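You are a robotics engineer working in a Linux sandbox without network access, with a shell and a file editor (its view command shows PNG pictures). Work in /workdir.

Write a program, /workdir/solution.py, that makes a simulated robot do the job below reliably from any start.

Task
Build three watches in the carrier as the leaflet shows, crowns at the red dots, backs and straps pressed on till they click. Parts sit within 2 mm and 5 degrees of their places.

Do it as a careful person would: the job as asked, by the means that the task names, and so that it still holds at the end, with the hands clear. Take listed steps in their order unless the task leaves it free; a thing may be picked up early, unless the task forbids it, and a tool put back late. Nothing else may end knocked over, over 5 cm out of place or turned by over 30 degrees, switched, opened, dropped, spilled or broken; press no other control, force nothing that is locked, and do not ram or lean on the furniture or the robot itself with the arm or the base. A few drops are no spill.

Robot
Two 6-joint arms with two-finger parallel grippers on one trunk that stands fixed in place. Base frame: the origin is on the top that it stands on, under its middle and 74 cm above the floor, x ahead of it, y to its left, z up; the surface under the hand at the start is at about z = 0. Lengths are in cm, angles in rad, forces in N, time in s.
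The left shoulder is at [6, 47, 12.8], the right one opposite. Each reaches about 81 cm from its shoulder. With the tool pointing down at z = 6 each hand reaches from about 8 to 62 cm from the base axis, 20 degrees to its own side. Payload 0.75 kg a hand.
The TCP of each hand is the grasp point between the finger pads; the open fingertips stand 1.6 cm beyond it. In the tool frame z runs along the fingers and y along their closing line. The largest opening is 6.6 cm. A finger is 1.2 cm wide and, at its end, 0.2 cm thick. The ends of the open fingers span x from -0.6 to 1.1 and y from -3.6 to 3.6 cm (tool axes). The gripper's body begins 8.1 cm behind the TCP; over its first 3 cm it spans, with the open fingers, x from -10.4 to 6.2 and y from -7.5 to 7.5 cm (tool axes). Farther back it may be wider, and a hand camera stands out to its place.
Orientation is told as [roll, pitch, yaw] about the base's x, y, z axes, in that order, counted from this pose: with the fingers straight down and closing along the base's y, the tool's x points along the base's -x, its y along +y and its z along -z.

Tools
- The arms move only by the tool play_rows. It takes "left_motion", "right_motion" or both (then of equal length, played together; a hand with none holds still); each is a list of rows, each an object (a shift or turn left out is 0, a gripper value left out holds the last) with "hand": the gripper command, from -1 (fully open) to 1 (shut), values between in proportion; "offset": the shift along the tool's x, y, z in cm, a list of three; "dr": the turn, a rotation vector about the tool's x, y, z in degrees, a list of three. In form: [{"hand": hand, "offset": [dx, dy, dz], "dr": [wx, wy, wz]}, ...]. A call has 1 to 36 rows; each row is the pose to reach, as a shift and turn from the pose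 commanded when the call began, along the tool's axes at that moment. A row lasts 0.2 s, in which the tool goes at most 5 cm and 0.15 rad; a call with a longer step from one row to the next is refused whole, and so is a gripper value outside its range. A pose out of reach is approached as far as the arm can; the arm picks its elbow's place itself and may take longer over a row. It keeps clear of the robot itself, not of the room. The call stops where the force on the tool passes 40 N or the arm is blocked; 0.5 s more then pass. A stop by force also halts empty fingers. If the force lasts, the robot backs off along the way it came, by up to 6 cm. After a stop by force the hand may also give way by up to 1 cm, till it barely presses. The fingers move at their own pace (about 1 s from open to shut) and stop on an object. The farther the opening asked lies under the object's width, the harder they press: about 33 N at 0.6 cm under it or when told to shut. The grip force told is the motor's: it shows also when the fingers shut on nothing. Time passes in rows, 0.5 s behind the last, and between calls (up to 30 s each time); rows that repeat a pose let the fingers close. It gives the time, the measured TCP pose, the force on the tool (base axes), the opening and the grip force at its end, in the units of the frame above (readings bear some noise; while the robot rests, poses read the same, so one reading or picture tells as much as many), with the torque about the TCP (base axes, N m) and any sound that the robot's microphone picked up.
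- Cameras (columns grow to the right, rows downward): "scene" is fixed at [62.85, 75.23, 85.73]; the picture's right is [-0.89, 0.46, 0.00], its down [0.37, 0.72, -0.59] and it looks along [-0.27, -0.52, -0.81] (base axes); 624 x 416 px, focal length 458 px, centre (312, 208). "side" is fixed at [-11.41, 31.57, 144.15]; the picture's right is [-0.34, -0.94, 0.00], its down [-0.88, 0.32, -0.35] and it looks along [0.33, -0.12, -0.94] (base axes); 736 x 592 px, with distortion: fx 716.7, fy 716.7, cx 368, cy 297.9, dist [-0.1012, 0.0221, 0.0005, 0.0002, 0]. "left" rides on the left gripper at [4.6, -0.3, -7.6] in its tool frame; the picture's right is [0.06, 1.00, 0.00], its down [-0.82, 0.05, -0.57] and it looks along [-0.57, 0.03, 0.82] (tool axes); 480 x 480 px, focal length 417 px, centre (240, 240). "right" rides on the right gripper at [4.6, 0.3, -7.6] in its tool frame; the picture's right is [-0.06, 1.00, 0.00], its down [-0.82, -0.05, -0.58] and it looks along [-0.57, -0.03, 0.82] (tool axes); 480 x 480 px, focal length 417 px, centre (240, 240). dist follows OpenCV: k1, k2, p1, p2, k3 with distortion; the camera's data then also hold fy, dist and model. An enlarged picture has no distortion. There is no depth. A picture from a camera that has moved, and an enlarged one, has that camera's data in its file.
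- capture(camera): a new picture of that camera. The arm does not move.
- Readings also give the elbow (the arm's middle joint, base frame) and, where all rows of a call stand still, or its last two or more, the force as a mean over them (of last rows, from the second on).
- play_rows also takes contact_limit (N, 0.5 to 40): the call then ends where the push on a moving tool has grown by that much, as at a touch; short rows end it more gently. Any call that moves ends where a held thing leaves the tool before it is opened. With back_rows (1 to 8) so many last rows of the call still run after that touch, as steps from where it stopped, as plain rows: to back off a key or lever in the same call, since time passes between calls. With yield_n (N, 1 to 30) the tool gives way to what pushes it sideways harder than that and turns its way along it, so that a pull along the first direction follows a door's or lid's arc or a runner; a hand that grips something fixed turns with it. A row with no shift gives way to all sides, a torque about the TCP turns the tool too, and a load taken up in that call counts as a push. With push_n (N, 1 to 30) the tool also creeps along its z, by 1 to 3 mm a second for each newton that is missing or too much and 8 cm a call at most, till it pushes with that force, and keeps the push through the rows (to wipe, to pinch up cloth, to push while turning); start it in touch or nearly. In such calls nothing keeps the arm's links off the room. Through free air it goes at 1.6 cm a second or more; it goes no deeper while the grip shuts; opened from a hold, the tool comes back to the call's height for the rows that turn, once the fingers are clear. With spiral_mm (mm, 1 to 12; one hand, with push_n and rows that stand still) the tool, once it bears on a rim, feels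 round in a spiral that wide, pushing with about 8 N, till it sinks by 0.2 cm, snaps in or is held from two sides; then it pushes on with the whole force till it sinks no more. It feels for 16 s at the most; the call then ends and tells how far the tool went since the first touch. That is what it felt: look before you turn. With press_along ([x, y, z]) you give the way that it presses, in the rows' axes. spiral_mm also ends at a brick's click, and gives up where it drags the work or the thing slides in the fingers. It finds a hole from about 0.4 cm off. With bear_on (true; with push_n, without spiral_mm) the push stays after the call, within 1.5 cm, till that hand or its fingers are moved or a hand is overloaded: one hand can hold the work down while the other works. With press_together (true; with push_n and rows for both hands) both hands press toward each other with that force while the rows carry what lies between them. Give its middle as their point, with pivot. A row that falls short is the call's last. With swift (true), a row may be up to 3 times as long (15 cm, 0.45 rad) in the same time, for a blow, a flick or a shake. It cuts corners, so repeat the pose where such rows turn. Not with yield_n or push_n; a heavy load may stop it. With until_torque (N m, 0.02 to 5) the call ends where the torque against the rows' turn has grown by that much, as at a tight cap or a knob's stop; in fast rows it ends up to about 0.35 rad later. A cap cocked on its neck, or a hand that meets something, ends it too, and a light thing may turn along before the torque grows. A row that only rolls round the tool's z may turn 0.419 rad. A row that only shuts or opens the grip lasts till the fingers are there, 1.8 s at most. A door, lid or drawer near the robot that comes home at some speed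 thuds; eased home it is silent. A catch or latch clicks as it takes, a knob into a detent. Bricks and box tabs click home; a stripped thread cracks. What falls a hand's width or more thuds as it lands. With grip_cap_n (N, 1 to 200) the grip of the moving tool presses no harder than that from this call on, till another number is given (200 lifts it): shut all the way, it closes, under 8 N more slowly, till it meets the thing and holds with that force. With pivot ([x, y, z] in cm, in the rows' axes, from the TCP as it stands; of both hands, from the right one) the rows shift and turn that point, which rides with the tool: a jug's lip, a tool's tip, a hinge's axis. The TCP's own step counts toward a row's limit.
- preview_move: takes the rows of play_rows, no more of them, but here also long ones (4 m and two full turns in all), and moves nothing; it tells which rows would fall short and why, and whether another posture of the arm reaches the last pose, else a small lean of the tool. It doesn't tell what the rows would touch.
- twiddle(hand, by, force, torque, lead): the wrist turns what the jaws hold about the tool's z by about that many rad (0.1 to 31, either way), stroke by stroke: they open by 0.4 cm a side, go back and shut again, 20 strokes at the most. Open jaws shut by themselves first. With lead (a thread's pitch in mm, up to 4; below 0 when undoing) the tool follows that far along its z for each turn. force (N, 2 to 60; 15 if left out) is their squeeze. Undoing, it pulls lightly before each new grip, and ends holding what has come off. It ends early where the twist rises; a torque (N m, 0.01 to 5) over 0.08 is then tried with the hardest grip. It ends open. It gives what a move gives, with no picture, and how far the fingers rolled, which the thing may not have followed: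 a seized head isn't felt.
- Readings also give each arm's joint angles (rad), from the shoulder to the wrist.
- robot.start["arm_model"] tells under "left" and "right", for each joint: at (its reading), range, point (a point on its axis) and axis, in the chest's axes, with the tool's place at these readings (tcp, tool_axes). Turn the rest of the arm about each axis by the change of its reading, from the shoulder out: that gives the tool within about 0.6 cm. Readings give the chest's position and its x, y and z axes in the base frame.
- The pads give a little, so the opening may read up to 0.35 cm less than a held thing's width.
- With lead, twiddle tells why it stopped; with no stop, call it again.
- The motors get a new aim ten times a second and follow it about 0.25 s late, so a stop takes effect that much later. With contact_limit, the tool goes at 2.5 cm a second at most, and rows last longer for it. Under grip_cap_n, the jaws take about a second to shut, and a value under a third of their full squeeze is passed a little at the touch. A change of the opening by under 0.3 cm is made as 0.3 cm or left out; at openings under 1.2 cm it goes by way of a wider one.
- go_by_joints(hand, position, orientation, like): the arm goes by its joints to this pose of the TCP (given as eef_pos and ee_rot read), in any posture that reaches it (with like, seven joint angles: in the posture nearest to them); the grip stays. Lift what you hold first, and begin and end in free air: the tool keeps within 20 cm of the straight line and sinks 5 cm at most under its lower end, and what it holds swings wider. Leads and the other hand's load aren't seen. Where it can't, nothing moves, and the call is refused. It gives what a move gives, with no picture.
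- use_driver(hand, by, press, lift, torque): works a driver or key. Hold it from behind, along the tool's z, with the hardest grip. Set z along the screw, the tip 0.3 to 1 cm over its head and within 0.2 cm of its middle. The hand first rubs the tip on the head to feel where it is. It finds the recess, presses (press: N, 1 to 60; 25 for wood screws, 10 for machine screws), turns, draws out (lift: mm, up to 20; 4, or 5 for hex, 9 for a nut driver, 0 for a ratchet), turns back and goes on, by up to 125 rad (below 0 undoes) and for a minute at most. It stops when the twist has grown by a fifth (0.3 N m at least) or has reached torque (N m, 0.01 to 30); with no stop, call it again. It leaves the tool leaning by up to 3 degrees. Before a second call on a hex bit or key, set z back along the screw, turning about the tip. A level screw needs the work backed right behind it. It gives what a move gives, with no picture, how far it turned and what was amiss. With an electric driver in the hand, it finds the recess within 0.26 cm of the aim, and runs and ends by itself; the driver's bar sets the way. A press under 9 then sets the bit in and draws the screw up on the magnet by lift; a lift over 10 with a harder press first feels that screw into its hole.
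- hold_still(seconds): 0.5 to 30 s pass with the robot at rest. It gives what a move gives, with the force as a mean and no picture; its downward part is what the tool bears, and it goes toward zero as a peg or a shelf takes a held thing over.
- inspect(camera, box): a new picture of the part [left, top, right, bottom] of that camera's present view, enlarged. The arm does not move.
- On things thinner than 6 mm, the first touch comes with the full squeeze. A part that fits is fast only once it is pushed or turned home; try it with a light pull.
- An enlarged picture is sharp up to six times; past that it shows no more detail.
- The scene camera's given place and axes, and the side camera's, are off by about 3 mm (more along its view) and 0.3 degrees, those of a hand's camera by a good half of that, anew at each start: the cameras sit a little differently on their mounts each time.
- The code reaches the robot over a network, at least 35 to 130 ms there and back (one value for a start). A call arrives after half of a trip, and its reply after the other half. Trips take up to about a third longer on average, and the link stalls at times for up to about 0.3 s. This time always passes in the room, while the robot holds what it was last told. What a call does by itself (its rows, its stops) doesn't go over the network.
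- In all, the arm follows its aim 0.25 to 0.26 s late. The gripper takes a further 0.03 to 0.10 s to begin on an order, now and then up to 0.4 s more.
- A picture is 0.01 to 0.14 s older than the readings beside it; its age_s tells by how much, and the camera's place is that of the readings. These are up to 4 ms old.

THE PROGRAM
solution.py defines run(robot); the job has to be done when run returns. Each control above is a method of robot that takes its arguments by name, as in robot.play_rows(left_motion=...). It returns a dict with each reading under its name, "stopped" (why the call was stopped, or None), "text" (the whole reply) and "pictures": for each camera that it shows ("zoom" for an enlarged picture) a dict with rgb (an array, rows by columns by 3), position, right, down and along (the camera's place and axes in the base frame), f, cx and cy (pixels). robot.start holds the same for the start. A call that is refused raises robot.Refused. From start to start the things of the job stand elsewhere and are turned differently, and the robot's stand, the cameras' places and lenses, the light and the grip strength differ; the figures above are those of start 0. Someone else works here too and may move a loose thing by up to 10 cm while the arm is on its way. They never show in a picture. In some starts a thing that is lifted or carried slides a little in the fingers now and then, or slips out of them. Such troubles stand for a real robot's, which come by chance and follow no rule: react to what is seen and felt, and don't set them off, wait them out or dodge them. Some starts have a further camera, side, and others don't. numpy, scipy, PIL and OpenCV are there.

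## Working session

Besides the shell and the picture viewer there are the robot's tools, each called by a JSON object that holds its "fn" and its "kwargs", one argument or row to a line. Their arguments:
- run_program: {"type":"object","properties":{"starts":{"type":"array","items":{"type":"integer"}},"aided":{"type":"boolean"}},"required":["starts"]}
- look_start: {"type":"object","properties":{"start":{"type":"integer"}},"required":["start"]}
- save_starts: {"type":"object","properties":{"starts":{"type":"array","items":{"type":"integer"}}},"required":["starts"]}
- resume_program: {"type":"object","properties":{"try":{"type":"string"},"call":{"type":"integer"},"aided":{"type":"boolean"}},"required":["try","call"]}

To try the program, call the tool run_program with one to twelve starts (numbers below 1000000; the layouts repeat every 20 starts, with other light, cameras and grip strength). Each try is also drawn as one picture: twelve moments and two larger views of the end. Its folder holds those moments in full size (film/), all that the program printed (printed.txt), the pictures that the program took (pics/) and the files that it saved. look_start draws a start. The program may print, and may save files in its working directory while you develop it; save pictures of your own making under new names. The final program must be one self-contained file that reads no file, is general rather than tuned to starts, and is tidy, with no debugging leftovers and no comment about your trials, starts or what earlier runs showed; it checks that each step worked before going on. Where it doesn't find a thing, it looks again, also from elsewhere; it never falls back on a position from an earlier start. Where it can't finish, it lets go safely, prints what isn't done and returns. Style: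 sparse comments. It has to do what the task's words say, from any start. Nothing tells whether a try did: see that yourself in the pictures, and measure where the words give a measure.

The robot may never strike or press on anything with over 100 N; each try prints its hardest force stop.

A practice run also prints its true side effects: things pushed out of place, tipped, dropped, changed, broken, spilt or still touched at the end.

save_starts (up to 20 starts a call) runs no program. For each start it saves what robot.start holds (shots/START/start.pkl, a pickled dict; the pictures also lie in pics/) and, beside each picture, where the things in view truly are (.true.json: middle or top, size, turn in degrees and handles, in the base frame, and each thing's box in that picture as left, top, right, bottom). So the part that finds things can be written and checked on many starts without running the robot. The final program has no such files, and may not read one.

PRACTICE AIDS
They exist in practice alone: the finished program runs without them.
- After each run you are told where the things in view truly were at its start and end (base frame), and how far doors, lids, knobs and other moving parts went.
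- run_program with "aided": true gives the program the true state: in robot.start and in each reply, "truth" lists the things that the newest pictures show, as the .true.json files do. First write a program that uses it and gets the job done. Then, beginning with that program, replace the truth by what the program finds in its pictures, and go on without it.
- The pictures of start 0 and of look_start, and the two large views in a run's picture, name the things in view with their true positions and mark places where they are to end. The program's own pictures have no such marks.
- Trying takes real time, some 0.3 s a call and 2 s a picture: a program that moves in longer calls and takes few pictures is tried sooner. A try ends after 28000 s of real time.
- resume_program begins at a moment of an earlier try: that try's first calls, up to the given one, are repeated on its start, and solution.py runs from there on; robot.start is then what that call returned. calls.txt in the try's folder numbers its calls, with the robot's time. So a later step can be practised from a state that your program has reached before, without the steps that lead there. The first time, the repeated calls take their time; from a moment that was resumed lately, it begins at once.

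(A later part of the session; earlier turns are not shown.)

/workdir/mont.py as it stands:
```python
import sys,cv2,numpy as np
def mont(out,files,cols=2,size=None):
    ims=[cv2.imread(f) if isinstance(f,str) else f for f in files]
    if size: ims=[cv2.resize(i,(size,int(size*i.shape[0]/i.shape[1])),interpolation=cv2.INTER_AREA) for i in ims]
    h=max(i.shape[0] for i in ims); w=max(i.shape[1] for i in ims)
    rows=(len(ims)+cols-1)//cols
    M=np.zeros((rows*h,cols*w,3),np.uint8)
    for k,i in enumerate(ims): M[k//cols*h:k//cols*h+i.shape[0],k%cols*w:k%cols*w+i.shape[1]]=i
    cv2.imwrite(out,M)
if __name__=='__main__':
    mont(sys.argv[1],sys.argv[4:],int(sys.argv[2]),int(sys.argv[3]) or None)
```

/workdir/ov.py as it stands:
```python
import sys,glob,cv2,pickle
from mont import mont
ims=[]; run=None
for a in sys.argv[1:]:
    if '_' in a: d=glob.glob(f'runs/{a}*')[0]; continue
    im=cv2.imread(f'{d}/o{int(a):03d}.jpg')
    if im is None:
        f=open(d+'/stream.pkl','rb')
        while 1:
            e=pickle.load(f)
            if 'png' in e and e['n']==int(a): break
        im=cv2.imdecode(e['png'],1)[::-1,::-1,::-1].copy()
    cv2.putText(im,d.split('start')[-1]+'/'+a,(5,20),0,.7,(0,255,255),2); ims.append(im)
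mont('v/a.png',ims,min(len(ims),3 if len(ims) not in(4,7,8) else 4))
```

```bash
cd /workdir; d=$(ls -d runs/052*); head -14 $d/log.txt | sed -E 's/ +/ /g' | cut -c1-130; grep -B4 "P the carrier is not" runs/051_start115/log.txt | sed -E 's/ +/ /g' | cut -c1-130; python ov.py 052_start118 2 22 6 8
```

```text
[1335 c916] fit p1 carrier share 0.90 n 151 err 0.42 moved [ 0.01 -0.02 -0.01] [ 0. -0.1 0. ]
[1335 c916] fit p1 carrier share 0.91 n 150 err 0.41 moved [0. 0. 0.] [-0. 0. 0.]
[1335 c916] fit p1 watch share 0.95 n 51 err 0.56 moved [-0.01 -0.06 0. ] [0. 0. 0.1]
[1335 c916] ALONG p1 holed white [-0. 0. 0.] [-0. -0. 0.] case [ 0.03 -0.02 0. ] [-0. -0. -0.3] True
[1341 c918] fit p2 carrier share 0.85 n 28 err 0.17 moved [ 0. 0.41 -0. ] [ 0.1 0.1 -0.2]
[1341 c918] fit p2 carrier share 0.31 n 10 err 0.08 moved [-0.02 -0.22 -0.03] [ 0. 0. -0.1]
[1341 c918] P the carrier is not where it was
[1353 c921] fit p3 carrier share 0.90 n 101 err 0.43 moved [-0.02 -0.02 0.09] [-0. -0.6 -0. ]
[1353 c921] fit p3 carrier share 0.89 n 98 err 0.44 moved [-0. -0. -0.02] [ 0.1 0. -0. ]
[1353 c921] fit p3 watch share 0.59 n 18 err 0.38 moved [ 0.02 -0.02 -0. ] [ 0. -0. -0.2]
[1353 c921] fit p3 watch share 0.59 n 18 err 0.44 moved [ 0.01 -0.04 -0.02] [ 0.4 0.1 -0.3]
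[1353 c921] ALONG p3 holed black [ 0. -0. 0.] [0. 0. 0.] case [-0.07 -0.05 -0. ] [-0. -0. 0.1] True
[1358 c923] fit p4 carrier share 0.72 n 47 err 0.40 moved [0.16 0.1 0.15] [-0.1 -0.7 0.1]
[1358 c923] fit p4 carrier share 0.70 n 47 err 0.56 moved [-0.04 0.09 0.01] [-0.5 -0.1 -0.2]
[ 170 c93] fit p32 carrier share 0.50 n 48 err 0.30 moved [-1.32 0.85 -0.03] [ 0.7 -0.6 -0.7]
[ 170 c93] fit p32 case share 0.93 n 180 err 0.53 moved [-0.02 -0.01 -0.04] [-0.1 -0.1 -0.1]
[ 170 c93] fit p32 carrier share 0.51 n 48 err 0.28 moved [0.01 0.23 0.05] [ 0.1 -0.2 -0. ]
[ 170 c93] ! put the carrier is not where it was
[ 170 c93] P the carrier is not where it was
```

View /workdir/v/a.png

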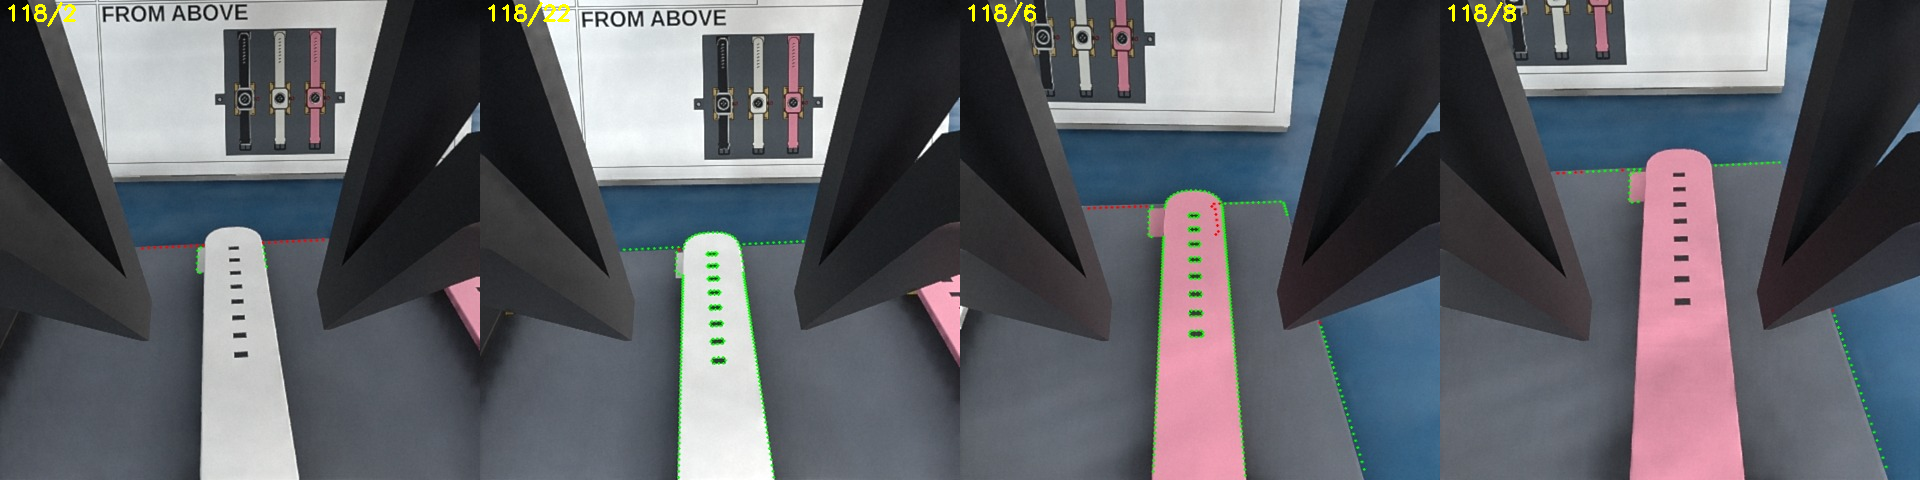

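```bash
cd /workdir && cp body_main.py body.py && wc -l src/*.py final.py body.py && cat final.py && cat body_main.py
```

```text
   146 src/a_geom.py
   219 src/b_view.py
   129 src/c_parts.py
   184 src/c_search.py
   203 src/c_stray.py
    50 src/d_kin.py
   276 src/e_arm.py
  1016 src/g_job.py
     8 final.py
     6 body.py
  2237 total


def run(robot):
    job = Job(robot)
    try:
        job.build()
    finally:
        job.finish()
VERBOSE=True; SHOTS=60; TRUTH=True
def print(*a): say('   P', *a); sys.stdout.write(' '.join(map(str, a))[:110] + '\n')
def body(job):
    try: job.build()
    finally: job.finish()
def run(robot): _main(robot, body)
```

```bash
cd /workdir && sed -n 1,520p src/g_job.py
```

```text
# ---------------------------------------------------------------- the job

class Hold:
    """A way to grip a part: the fingertips' place and turn on it, and its width there.
    With a final hold the part can be seated or, if it lies upside down, turned over."""

    def __init__(self, point, yaw, width, cost=0.0, final=True, lean=0):
        self.hand, self.width, self.cost, self.final = leaning(upright(*point, np.radians(yaw)), lean), width, cost, final
        self.leans = (0, 6) if lean else (0, 6, -6, 12, -12, 18, -18)
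        self.place = point, yaw % 180


def across(places, z, width, cost, final=False):
    return [Hold((0, y, z), yaw, width, cost + 0.1 * (yaw < 0), final) for y in places for yaw in (90, -90)]


def along(z, width, cost, final=False):
    return [Hold((0, 0, z), yaw, width, cost + 0.1 * (yaw == 0), final) for yaw in (180, 0)]


def strap_holds(*places):
    return [Hold((0, y, 0.25), yaw, 2.2, 0.7 * k + 2 * (yaw < 0), k < 2) for k, y in enumerate(places) for yaw in (90, -90)]


def under_holds(first, second, z, width, *places):
    return ([Hold((0, y, z + 0.17), yaw, width, lean=-28) for y, yaw in ((first, 90), (second, -90))]
            + across({first, second, *places}, z, width, 0.0))


class Kind:
    """How a kind of part is handled. entry and release are heights over the seat; play is the leeway sideways."""

    def __init__(self, side, ground, z, base, seat, room, squeeze, entry, release, play, top, holds, under):
        self.side, self.ground, self.z = side, ground, z
        self.base, self.seat = base, pose(seat)
        self.room, self.squeeze, self.top, self.holds = room, squeeze, top, (holds, under)
        self.entry, self.release, self.play = entry, release, play


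KINDS = {
    'case': Kind('left', 'mat', 0.0, None, (0, 0, 0.035), 1.0, 10, 0.36, (-0.1, 0.15), 0.15, (0, 0, 0.3),
                 [Hold((0, 0, 0.58), yaw, 4.6, yaw / 1800) for yaw in (0, 180)]
                 + across((-0.95, 0.95), 0.58, 3.9, 1.5, True) + across((-2.8, 2.8), 0.45, 2.98, 3.0),
                 under_holds(1.3, -1.3, 0.25, 3.9) + across((-2.8, 2.8), 0.45, 2.98, 1.5)),
    'board': Kind('left', 'tray', 1.3, 'case', (0, 0, 0.325), 0.45, 8, 0.75, (0.45, 0.78), 0.15, (0, -0.2, 0.12),
                  across((-0.35,), 0.12, 2.6, 0.0, True) + across((0.35, -1.05), 0.12, 2.6, 1.5, True) + along(0.12, 3.65, 2.0),
                  under_holds(0, 0, 0.1, 3.18, -0.8, 0.7) + along(0.1, 3.86, 0.5)),
    'cell': Kind('left', 'tray', 1.3, 'board', (0, -0.35, 0.12), 0.9, 6, 0.3, (-0.1, 0.1), 0.07, (0, 0, 0.35),
                 across((0,), 0.18, 2.1, 0.0, True) + along(0.18, 2.5, 1.0) + across((-0.8, 0.8), 0.18, 2.1, 2.0),
                 under_holds(0.6, -0.6, 0.13, 2.1) + along(0.13, 2.5, 0.5)),
    'back': Kind('right', 'tray', 1.3, 'case', (0, 0, 0.78), 0.9, 8, 0.3, (0.0, 0.3), 0.12, (0, 0, 0.6),
                 along(0.12, 4.5, 0.0, True) + across((0,), 0.12, 3.8, 0.2, True) + across((-1.1, 1.1), 0.12, 3.8, 2.0),
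                 under_holds(0, 0, 0.08, 3.8, -1.1, 1.1) + along(0.08, 4.5, 0.5)),
    'buckle': Kind('right', 'tray', 1.0, 'case', (0, -2.35, 0.325), 1.0, 10, 0.63, (0.0, 0.4), 0.15, (0, -0.35, 0.6),
                   strap_holds(-3.1, -4.3, -1.8, -5.6, -0.5), under_holds(-5.6, -2.5, 0.2, 2.2, -4, -0.5)),
    'holed': Kind('right', 'tray', 1.0, 'case', (0, 2.35, 0.325), 1.0, 10, 0.63, (0.0, 0.4), 0.15, (0, 0.35, 0.6),
                  strap_holds(1.8, 5.0, 3.4, 7.0, 0.5, 9.5), under_holds(3, 8.9, 0.1, 2.2, 6, 0.5)),
}
STRAPS = ('buckle', 'holed')
PRESSED = ('back', *STRAPS)
ENLARGED = {'cell': ((0, 0, 0.4), 3.2)}
SPARE = {'case': (-8.6, 8.6), 'board': (-9.6, -6.5, 8.6), 'cell': (-10, -6.5, 8.6), 'back': (-9.4, -6.5, 8.6),
         'buckle': (-3.3, 14.5), 'holed': (-12.0, 2.8)}
VIEWS = {'left': [(34, 12, 0), (22, 28, 0), (30, 36, 0), (34, 48, 0), (46, 36, 0), (14, 12, -90), (22, 32, -150), (18, 24, 0),
                  (30, 48, 60), (42, 24, 0), (30, 8, 0), (14, 8, -90), (18, 24, 60)],
         'right': [(27, -24, 0), (28, -44, 0), (22, -33, 30), (36, -34, 0), (36, -50, 0), (24, -14, 0), (34, -16, 0),
                   (20, -48, 60), (20, -24, 60), (28, -60, -30), (29, -3, 0)]}
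BODY = np.array([[x, k * y, -z] for k in (-1, 0, 1) for x, y, z in (
    (-10.6, 3, 10), (-10.6, 3, 16), (-6.5, 5, 10), (-2.5, 7.5, 10), (2.5, 7.5, 10), (6.5, 2.5, 10))])
LYING = [0.2, 0.2, 0.005, 0.002, 0.002, 0.05]
ALOFT = 5.5
PRESSES, ATTEMPTS, ROUNDS = 3, 16, 3


def fingertips(openings):
    """Points that the ends of the fingers take up at these openings, with a small margin."""
    return np.array([[x * (1 + 0.6 * up), k * (opening / 2 + thick * (0.22 + 0.4 * up)), 0.02 - up] for opening in openings
                     for k in (-1, 1) for x in (-0.6, -0.2, 0.2, 0.6) for thick in (0, 1) for up in (0, 0.25, 0.6, 1.2)])


class Part:
    def __init__(self, name, lane, tint):
        self.name, self.kind, self.lane = name, KINDS[name], lane
        self.tint = tint if tints_of(name)[0] else None
        self.label = '%s of the %s watch' % (name + ' strap' * (name in STRAPS), tint)
        self.at = self.base = self.watch = self.inside = None
        self.trail, self.tried = [], []
        self.done = self.clicked = self.taken = self.missed = False
        self.touches, self.proud, self.losses = 0, np.inf, 0
        self.lay(False)

    def lay(self, under):
        """Note whether it lies upside down."""
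        self.under, self.form = under, self.name + ' under' * under
        self.shape, self.middle = shape_of(self.form, self.tint), bounds(self.form).mean(0)
        self.holds = self.kind.holds[under]

    @property
    def seat(self):
        return (pose((self.lane, 0, 0)) if self.base is None else self.base.at) @ self.kind.seat

    def on_plate(self, x=0.0, y=0.0):
        droop = {'buckle': 0.018, 'holed': -0.018}.get(self.form, 0)
        rise = {'board': 0.1, 'back': -0.1}.get(self.form, -3 * abs(droop))
        return pose((x, y, PLATE + rise), turn([droop, 0, 0]))

    def lose(self, *places):
        filled = self.name == 'case' and self.watch[1].done
        self.at, self.trail = self.seat if filled else None, [np.array(xy[:2]) for xy in places]
        self.done, self.losses = False, self.losses + 1

    def fault(self):
        """How far it is from its seat: sideways, in height, in tilt and in yaw."""
        off = inv(self.seat) @ self.at
        return norm(off[:2, 3]), off[2, 3], np.pi if self.under else tilt_of(off), abs(yaw_of(off))

    def seated(self):
        """Whether it lies in its seat, or on it if it has yet to be pressed."""
        side, height, tilt, yaw = self.fault()
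        if self.name in PRESSED:
            return side < 0.22 and height < (0.24 if self.name == 'back' else 0.4) and tilt < 0.12 and yaw < 0.07
        return side < 0.17 and height < 0.13 and tilt < 0.06 and yaw < 0.07

    def lies_level(self):
        """Whether its height is known, because it lies on the plate or on the floor of its seat."""
        return (self.seated() and self.name not in PRESSED) or (tilt_of(self.at) < 0.09 and self.at[2, 3] < PLATE + 0.3)

    def home(self):
        if self.name in PRESSED:
            return self.clicked
        if self.name == 'cell':
            # A cell fits tightly and may stand too little proud to show, so the fingertips feel its height.
            return self.caught() and self.proud < 0.05 * self.touches
        return self.seated()

    def fix(self):
        """From now on it goes along with its case."""
        if self.clicked:
            self.at = self.seat
        self.done, self.touches, self.inside = True, 0, inv(self.watch[0].at) @ self.at

    def caught(self):
        """Whether it hangs on the rim of its seat."""
        side, height, tilt, yaw = self.fault()
        return side < (0.3 if self.base else 0.6) and height < self.kind.entry + 0.1 and tilt < 0.3 and yaw < 0.15


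class Job:
    def __init__(self, robot):
        self.sounds = Counter()
        self.arms = {side: Arm(robot, side, self.sounds) for side in ('left', 'right')}
        self.Refused = robot.Refused
        self.parts, self.shots, self.gone, self.losses, self.vain = [], [], [], [], []
        self.carrier = self.shape = None
        self.popped = 0
        self.fresh = {side: list(views) for side, views in VIEWS.items()}

    def other(self, arm):
        return self.arms['right' if arm.side == 'left' else 'left']

    # ------------------------------------------------------------ moving about

    def hazard(self, arm, hand):
        """How far the gripper's body would come into the room of the leaflet, the pole or the arm's own foot."""
        x, y, z = apply(hand, BODY).T
        depth = [6 - np.hypot(x, y), 11 - norm(np.c_[x, y] - arm.chain.shoulder[:2], axis=1)]
        if self.carrier is not None:
            depth.append(np.minimum(x - self.carrier[0, 3] - 21.5 - 0.55 * z, 36 - np.abs(y)) / 3)
        return 2 * max(0, np.max(depth))

    def strain(self, arm, hand, rise=3.0):
        """How awkward a hand pose is for an arm."""
        q = arm.joints_for(hand) if arm.span(hand) < 67 else None
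        if q is None or (rise and arm.joints_for(lifted(hand, rise)) is None):
            return np.inf
        return (5 * max(0, 1.25 - q[2]) ** 2 + 12 * max(0, 0.9 - q[2]) + 4 * max(0, abs(q[5]) - 2.7)
                + self.hazard(arm, hand))

    def park(self, arm):
        if not arm.parked:
            self.go(arm, upright(26, 42 * arm.sign, 20), alone=False)
            arm.parked = True

    def clearance(self, arm, goal):
        """The least height over a place at which what the hand holds passes over the trays and the watches."""
        corners = np.vstack([apply(hand @ arm.grasp, arm.held.shape.corners()) - hand[:3, 3] for hand in (arm.hand, goal)])
        margin = 0.8 + 0.06 * norm(corners, axis=1).max() + max(0.2, -corners[:, 2].min())
        carrier = arm.carrier(goal)
        tall = carrier[2, 3] + (1.5 if any(p.name == 'back' and p.at is not None for p in self.parts) else 1.1)

        def floor(xy):
            outside = np.abs(apply(inv(carrier), corners + [*xy, 0])[:, :2]) - [10.5, 12]
            return margin + np.interp(norm(np.maximum(outside, 0), axis=1).min(), [2, 5], [tall, 1.9])

        return floor

    def go(self, arm, goal, opening=None, height=ALOFT, alone=True):
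        if alone:
            self.park(self.other(arm))
        floor = self.clearance(arm, goal) if arm.held else lambda xy: height
        if self.carrier is not None and (norm(apart(arm.hand, goal)[:3]) > 12 or norm(apart(arm.hand, goal)[3:]) > 0.6):
            # Beside the leaflet the hand comes and goes without turning.
            for T in (arm.hand, goal):
                if T[0, 3] > self.carrier[0, 3] + 18:
                    xy = self.carrier[0, 3] + 11, T[1, 3] + 3 * arm.sign
                    via = pose((*xy, max(T[2, 3], floor(xy))), T[:3, :3])
                    if arm.joints_for(via) is not None:
                        arm.travel(via, floor, opening)
        arm.travel(goal, floor, opening)

    def view(self, arm, x, y, heading, height, sides=(0,)):
        """The best hand pose from which, shifted to these sides, to look at a place, or None."""
        options = []
        for swing in np.radians([0, 30, -30, 60, -60, 90, -90, 135, -135, 180]):
            for lean in (0, 12, -12):
                hand = leaning(upright(0, 0, height, heading + swing), lean)
                eye, ray = (hand @ inv(arm.mount))[:3, 3], hand[:3, :3] @ [-0.45, 0, 1]
                hand[:2, 3] = (x, y) - (eye + ray * (1.2 - eye[2]) / ray[2])[:2]
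                strain = max(self.strain(arm, hand @ pose((0, side, 0)), 0) for side in sides)
                options.append((strain + 0.8 * abs(swing) + lean / 30, hand))
            if min(cost for cost, _ in options) < 0.8 * abs(swing) + 0.3:
                break
        cost, hand = min(options, key=lambda option: option[0])
        return hand if cost < 8 else None

    def shoot(self, arm, x, y, heading, height=23.0):
        hand = self.view(arm, x, y, heading, height)
        if hand is None:
            return None
        self.go(arm, hand, OPEN)
        pic = arm.look()
        pic.found, pic.arm = {}, arm
        self.shots.append(pic)
        return pic

    # ------------------------------------------------------------ the carrier

    def find_carrier(self):
        plain = shape_of('carrier', ('other',) * 3)
        labels = [[], [], []]
        for arm in (self.arms['right'], self.arms['left']):
            places = [(30, 3 * arm.sign), (30, 14 * arm.sign), (22, 5 * arm.sign), (38, 5 * arm.sign), (30, -6 * arm.sign)]
            if self.carrier is not None:
                places.insert(0, apply(self.carrier, (-4 * arm.sign, 0, 0))[:2])
            for x, y in places:
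                pic = self.shoot(arm, x, y, 0.0, 19.0)
                nests = detect(pic, 'nest', 'plate', 1.4, -np.pi / 2) if pic else []
                fits = [fit(pic, plain, inv(pic.eye) @ T @ pose((-lane, 0, 0)), [1, 1, 1, 0.06, 0.06, 0.06], pic.blocked,
                            reach=16) for _, T, _ in nests[:2] for lane in LANES]
                best = best_of(fits)
                if best.share > 0.7:
                    self.carrier = arm.learn(pic, best.M)
                    arm.note_carrier(self.carrier)
                    for seen, lane in zip(labels, LANES):
                        like = Likeness(pic, [(shape_of('nest', 'pink'), best.M @ pose((lane, 0, 0)))] + pic.blocked)
                        if like.shown > 0.5 and 'pink' in like.colours:
                            seen.append((like.rosy['pink'], like.colours['pink'].sum() / like.colours['gold'].sum()))
                    if arm.side == 'right' or all(labels):
                        break
        if not (all(labels) and all(arm.carriers for arm in self.arms.values())):
            raise Trouble('the carrier was not found')
        rosy, light = np.array([np.max(seen, 0) for seen in labels]).T
        pink = rosy.argmax()
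        black = min((k for k in range(3) if k != pink), key=lambda k: light[k])
        self.prepare(tuple('pink' if k == pink else 'black' if k == black else 'white' for k in range(3)))

    def prepare(self, tints):
        self.tints, self.shape = tints, shape_of('carrier', tints)
        watches = [[Part(name, lane, tint) for name in KINDS] for lane, tint in zip(LANES, tints)]
        for watch in watches:
            for part in watch:
                part.watch, part.base = watch, next((p for p in watch if p.name == part.kind.base), None)
        # Pink goes first, since in a glare it may pass for white.
        self.parts = list(chain(*zip(*sorted(watches, key=lambda watch: watch[0].tint != 'pink'))))

    def scene(self, arm, pic, M, but=None):
        """All that a picture shows, with the carrier at M."""
        things = [(p.shape, M @ p.at) for p in self.parts if p.at is not None and p is not but]
        if arm.held not in (None, but):
            things.append((arm.held.shape, arm.mount @ arm.grasp))
        return things + [(self.shape, M)] * (but is not self) + pic.blocked

    def carrier_in(self, arm, pic):
        """Fit the carrier in a picture that was taken after a long move."""
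        M, fits = inv(pic.eye) @ arm.carrier(), []
        for slide in (30, 60):
            fits.append(fit(pic, self.shape, M, [1, 1, 1, 0.06, 0.06, 0.06], self.scene(arm, pic, M, self), 'mat', slide, 16))
            if fits[-1].share > 0.6:
                break
        return best_of(fits)

    def sight(self, arm, rough=False, needed=True):
        """Look at the carrier and at what the hand holds; gives the picture, with the carrier's pose in it."""
        pic = arm.look()
        pic.M = inv(pic.eye) @ arm.carrier()
        M = self.carrier_in(arm, pic).M if rough else pic.M
        if arm.held:
            self.check_grasp(arm, pic, self.scene(arm, pic, M, arm.held))
        f = fit(pic, self.shape, M, [1, 1, 1, 0.03, 0.03, 0.03], self.scene(arm, pic, M, self), slide=8, reach=5.5)
        if f.share > 0.4 and f.count * f.share > 25:
            arm.note_carrier(arm.learn(pic, f.M))
            pic.M = f.M
        elif needed:
            raise Trouble('the carrier is not where it was')
        return pic

    def locate(self, arm, pic, part, M, doubt, others, ground, slide):
        """Fit a part that is expected at M in the picture, or within slide px of that."""
        reach = 5.5 if slide < 12 else 11
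        if part.name in ENLARGED:
            middle, size = ENLARGED[part.name]
            at = apply(M, middle)
            zoom = arm.enlarge(pic, at, size + 2 * slide * at[2] / pic.f)
            pic, slide, reach = zoom, slide * zoom.f / pic.f, 1.5 * reach
        f = fit(pic, part.shape, M, doubt, others, ground, slide, reach)
        slip = miscount(pic, [(part.shape, f.M)] + others) if part.form == 'holed' else 0
        if slip:
            f = fit(pic, part.shape, f.M @ pose((0, slip, 0)), doubt, others, ground, 0, 5.5)
        return f

    def check_grasp(self, arm, pic, others):
        """Fit the held part, which can only slide and turn between the pads."""
        part = arm.held

        def attempt(pitch, loose, slide):
            grasp = pose(R=turn([0, pitch, 0])) @ arm.grasp
            R, p = inv(grasp)[:3, :3], inv(grasp)[:3, 3]
            spread = np.block([[R, np.cross(p, R.T).T], [np.zeros((3, 3)), R]])
            spread *= [0.1 * loose, 0.03, 0.1 * loose, 0.008 * loose, 0.02 * loose, 0.008]
            return self.locate(arm, pic, part, arm.mount @ grasp, spread @ spread.T, others, 'plate', slide)

        if arm.opening < arm.width - 0.4:
            raise Trouble('the %s has slipped from the fingers' % part.label)
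        best = attempt(0, 1, 0)
        if best.share < 0.75:
            rival = best_of(attempt(pitch, 5, 30) for pitch in (0, 0.12, -0.12, 0.3, -0.3, 0.55, -0.55))
            if rival.count * rival.share > 1.3 * best.count * best.share:
                best = rival
        if best.share < 0.4:
            raise Trouble('the %s is not in the fingers as it was' % part.label)
        arm.grasp = inv(arm.mount) @ best.M

    def measure(self, arm, pic, part, doubt, slide=8, least=0.5):
        """Fit a part that lies on the carrier; says whether it showed."""
        if part.form == 'case':
            part.shape = shape_of('watch' if part.watch[3].clicked else 'case', part.tint)
        f = self.locate(arm, pic, part, pic.M @ part.at, doubt, self.scene(arm, pic, pic.M, part), 'plate', slide)
        if f.share < least or f.count < 26:
            return False
        part.at = inv(pic.M) @ f.M
        for p in part.watch[1:] if part.name == 'case' else ():
            p.at = part.at @ p.inside if p.done else p.at
        return True

    def level_off(self, arm, pic, part):
        """Measure a part better where its height is known."""
        if part.lies_level():
            rest = pose((0, 0, part.seat[2, 3])) if part.seated() else part.on_plate()
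            eye = inv(pic.M)[:3, 3]
            ray = part.at[:3, 3] - eye
            part.at = flat(*(eye + ray * (rest[2, 3] - eye[2]) / ray[2])[:2], 0, yaw_of(part.at)) @ rest
            self.measure(arm, pic, part, LYING)

    def shift_watch(self, arm, pic, case):
        """A case has some play in its nest, and may be pushed up onto the rim."""
        if (not self.measure(arm, pic, case, [0.1, 0.1, 0.003, 0.001, 0.001, 0.02])
                and self.measure(arm, pic, case, [0.4, 0.4, 0.15, 0.05, 0.05, 0.1], 25, 0.7)):
            self.level_off(arm, pic, case)
        if case.done and (case.fault()[0] > 0.2 or case.fault()[1] > 0.13):
            case.done, case.touches = False, 0

    # ------------------------------------------------------------ finding a part

    def unknown(self, pic, part, T):
        """Whether a pose is no picture on the leaflet, no part already known and none that was taken away since."""
        age = self.shots.index(pic) if pic in self.shots else len(self.shots)
        printed = part.name != 'case' and T[0, 3] > self.carrier[0, 3] + 21 and abs(T[1, 3]) < 40
        gone = any(name == part.name and when > age and norm(T[:2, 3] - xy) < 3 for name, xy, when in self.gone)
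        known = any(p.name == part.name and p.at is not None and norm(apart(self.on_carrier(pic.arm, p.at), T)[:2]) < 1.2
                    for p in self.parts)
        return not (printed or gone or known)

    def sightings(self, pic, part):
        """Where a picture shows such a part as it was laid out."""
        if part.name not in pic.found:
            heading = None if part.name == 'case' else yaw_of(self.carrier)
            pic.found[part.name] = detect(pic, part.name, part.kind.ground, part.kind.z, heading)
        return [flat(*T[:3, 3], yaw_of(T)) for tint, T, _ in pic.found[part.name]
                if tint == part.tint and self.unknown(pic, part, T)]

    def laid_out(self, part):
        """Where such a part was seen before, or is seen in new pictures."""
        side = part.kind.side
        for pic in self.shots[::-1]:
            if pic.arm.side == side:
                yield from self.sightings(pic, part)
        while self.fresh[side]:
            x, y, heading = self.fresh[side].pop(0)
            pic = self.shoot(self.arms[side], x, y, np.radians(heading))
            if pic:
                yield from self.sightings(pic, part)

    def confirm(self, part, guess):
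        """The pose of a part that was laid out, seen from close by, or None."""
        plan = self.plan(part, lambda arm: guess)
        self.gone.append((part.name, guess[:2, 3], len(self.shots)))
        pic = plan and self.shoot(plan[0], *apply(guess, part.middle)[:2], heading_of(guess @ plan[2]),
                                  15.0 if part.name == 'holed' else 13.0)
        seen = [T for T in (self.sightings(pic, part) if pic else ()) if part.tint or norm(apart(T, guess)[:2]) < 4]
        return min(seen, key=lambda T: norm(apart(T, guess)[:2]), default=None)

    def register(self, arm, pic):
        """If the newest picture shows the carrier, all that lies on it is known there."""
        f = self.carrier_in(arm, pic)
        pic.arm, pic.M, pic.known = arm, f.M, []
        if f.share > 0.6 and f.count > 100:
            arm.note_carrier(arm.learn(pic, f.M))
            pic.known = self.scene(arm, pic, f.M)
        return pic

    def stray(self, pic, part, T):
        """Whether a pose may be that of a dropped part, and not of one that still waits in its place."""
        waiting = [W for old in self.shots if part.taken and part.name in old.found for W in self.sightings(old, part)]
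        return self.unknown(pic, part, T) and all(norm(apart(W, T)[:2]) > 1.5 for W in waiting)

    def dropped(self, pic, part, xy, reach):
        """Where the newest picture may show the part, lying anyhow within reach of xy, and whether upside down."""
        self.register(pic.arm, pic)
        found = [(merit - 0.25 * under, under, T) for under in (False, True)[:2 - (part.name in STRAPS)]
                 for merit, T in strays(pic, part.name + ' under' * under, part.tint, xy, reach)]
        return [(under, T) for merit, under, T in sorted(found, key=lambda s: -s[0]) if merit > 0.85 and self.stray(pic, part, T)]

    def search(self, part, places):
        """Look round places where a part was lost, from three sides."""
        for k, heading in enumerate(np.radians([0, 70, -70]) + 0.5 * np.sin(2.4 * (part.losses - 1))):
            for xy in places:
                arm = min(self.arms.values(), key=lambda arm: norm(xy - arm.chain.shoulder[:2]))
                pic = self.shoot(arm, *xy, heading, 18.0 - 2 * k)
                if pic:
                    yield from self.dropped(pic, part, xy, 11)[:2]
                    seat = self.on_carrier(arm, part.seat)
                    if part.taken and norm(apply(seat, part.middle)[:2] - xy) < 8:
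                        yield False, seat

    def sweep(self, part):
        """Look everywhere."""
        views = [(arm, x, y, np.radians(h)) for arm in self.arms.values() for x, y, h in VIEWS[arm.side]]
        for arm, x, y, heading in sorted(views, key=lambda view: view[0].side != part.kind.side):
            pic = self.shoot(arm, x, y, heading + 0.25, 20.0)
            if pic:
                yield from self.dropped(pic, part, (x, y), 13)[:1]

    def examine(self, arm, part, guess, heading):
        """Settle how a dropped part lies, from two pictures taken close by; gives its pose and the last picture."""
        middle = apply(guess, part.middle)[:2]
        hand = self.view(arm, *middle, heading, 8.0, (-2.5, 2.5))
        if hand is None:
            return None, None
        pics = []
        for side in (-2.5, 2.5):
            self.go(arm, hand @ pose((0, side, 0)), OPEN)
            pics.append(self.register(arm, arm.look()))
        first, pic = pics
        first.eye = pic.eye @ (pic.M @ inv(first.M) if first.known and pic.known else inv(pic.told) @ first.told)
        options = [(1.15, part.under, None)]
        for under in (False, True)[:2 - (part.name in STRAPS)]:
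            form = part.name + ' under' * under
            starts = [T for p in pics for _, T in strays(p, form, part.tint, middle, 3)[:2]]
            for start in starts + [guess] * (under == part.under):
                merit, T = fit_pair(pics, form, part.tint, start)
                if merit and self.stray(pic, part, T):
                    options.append((merit, under, T))
        _, under, T = max(options, key=lambda option: option[0])
        part.lay(under)
        return T, pic

    def check_side(self, arm, part, T):
        """Settle which side of a strap is up: on its underside, the block at its end stands proud of the band."""
        end = np.sign(part.middle[1])
        out = (T[:3, 3] - arm.chain.shoulder)[:2]
        heading = yaw_of(T) + np.pi * (T[:2, 0] @ out < 0)
        pic = self.shoot(arm, *apply(T, (0, 1.5 * end, 0))[:2], heading, 6.0)
        if pic is None:
            return T
        M = fit(pic, part.shape, inv(pic.eye) @ T, [1, 1, 0.5, 0.02, 0.02, 0.04], pic.blocked, 'plate', 30, 11).M
        zoom = arm.enlarge(pic, apply(M, (0, 0.9 * end, 0.4)), 4.0)
        rise = pose((0, 0, 0.285 if part.name == 'holed' else 0.11))
        upper, under = (fit(zoom, shape_of(form, part.tint), start, [0.1, 0.1, 0.1, 0.01, 0.03, 0.02], pic.blocked, 'plate', 12, 11)
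                        for form, start in ((part.name, M), (part.name + ' under', M @ rise)))
        part.lay(bool(under.share > upper.share + 0.03))
        return T @ rise if part.under else T

    def retrieve(self, part, guesses):
        """The pose of a dropped part at the first of the guesses that proves right, and the picture that shows it."""
        for under, guess in guesses:
            part.lay(under)
            middle = apply(guess, part.middle)[:2]
            if sum(norm(middle - xy) < 1.2 for xy in self.vain) < 2:
                plan = self.plan(part, lambda arm: guess)
                T, pic = self.examine(plan[0], part, guess, heading_of(guess @ plan[2])) if plan else (None, None)
                if T is not None:
                    return T, pic
                self.vain.append(middle)
        return None, None

    def find(self, part):
        """The pose of a part, checked from close by; None if it lies on the carrier, where its place is noted."""
        self.vain = []
        T, pic = self.retrieve(part, self.search(part, part.trail))
        if T is None and part.taken:
            self.losses.append((part.name, part.tint, part.trail[0]))
        for guess in self.laid_out(part) if T is None and not part.taken else ():
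            part.lay(False)
            part.trail, T = [], self.confirm(part, guess)
            if T is None:
                part.lose(apply(guess, part.middle))
                T, pic = self.retrieve(part, self.search(part, part.trail))
            if T is not None:
```

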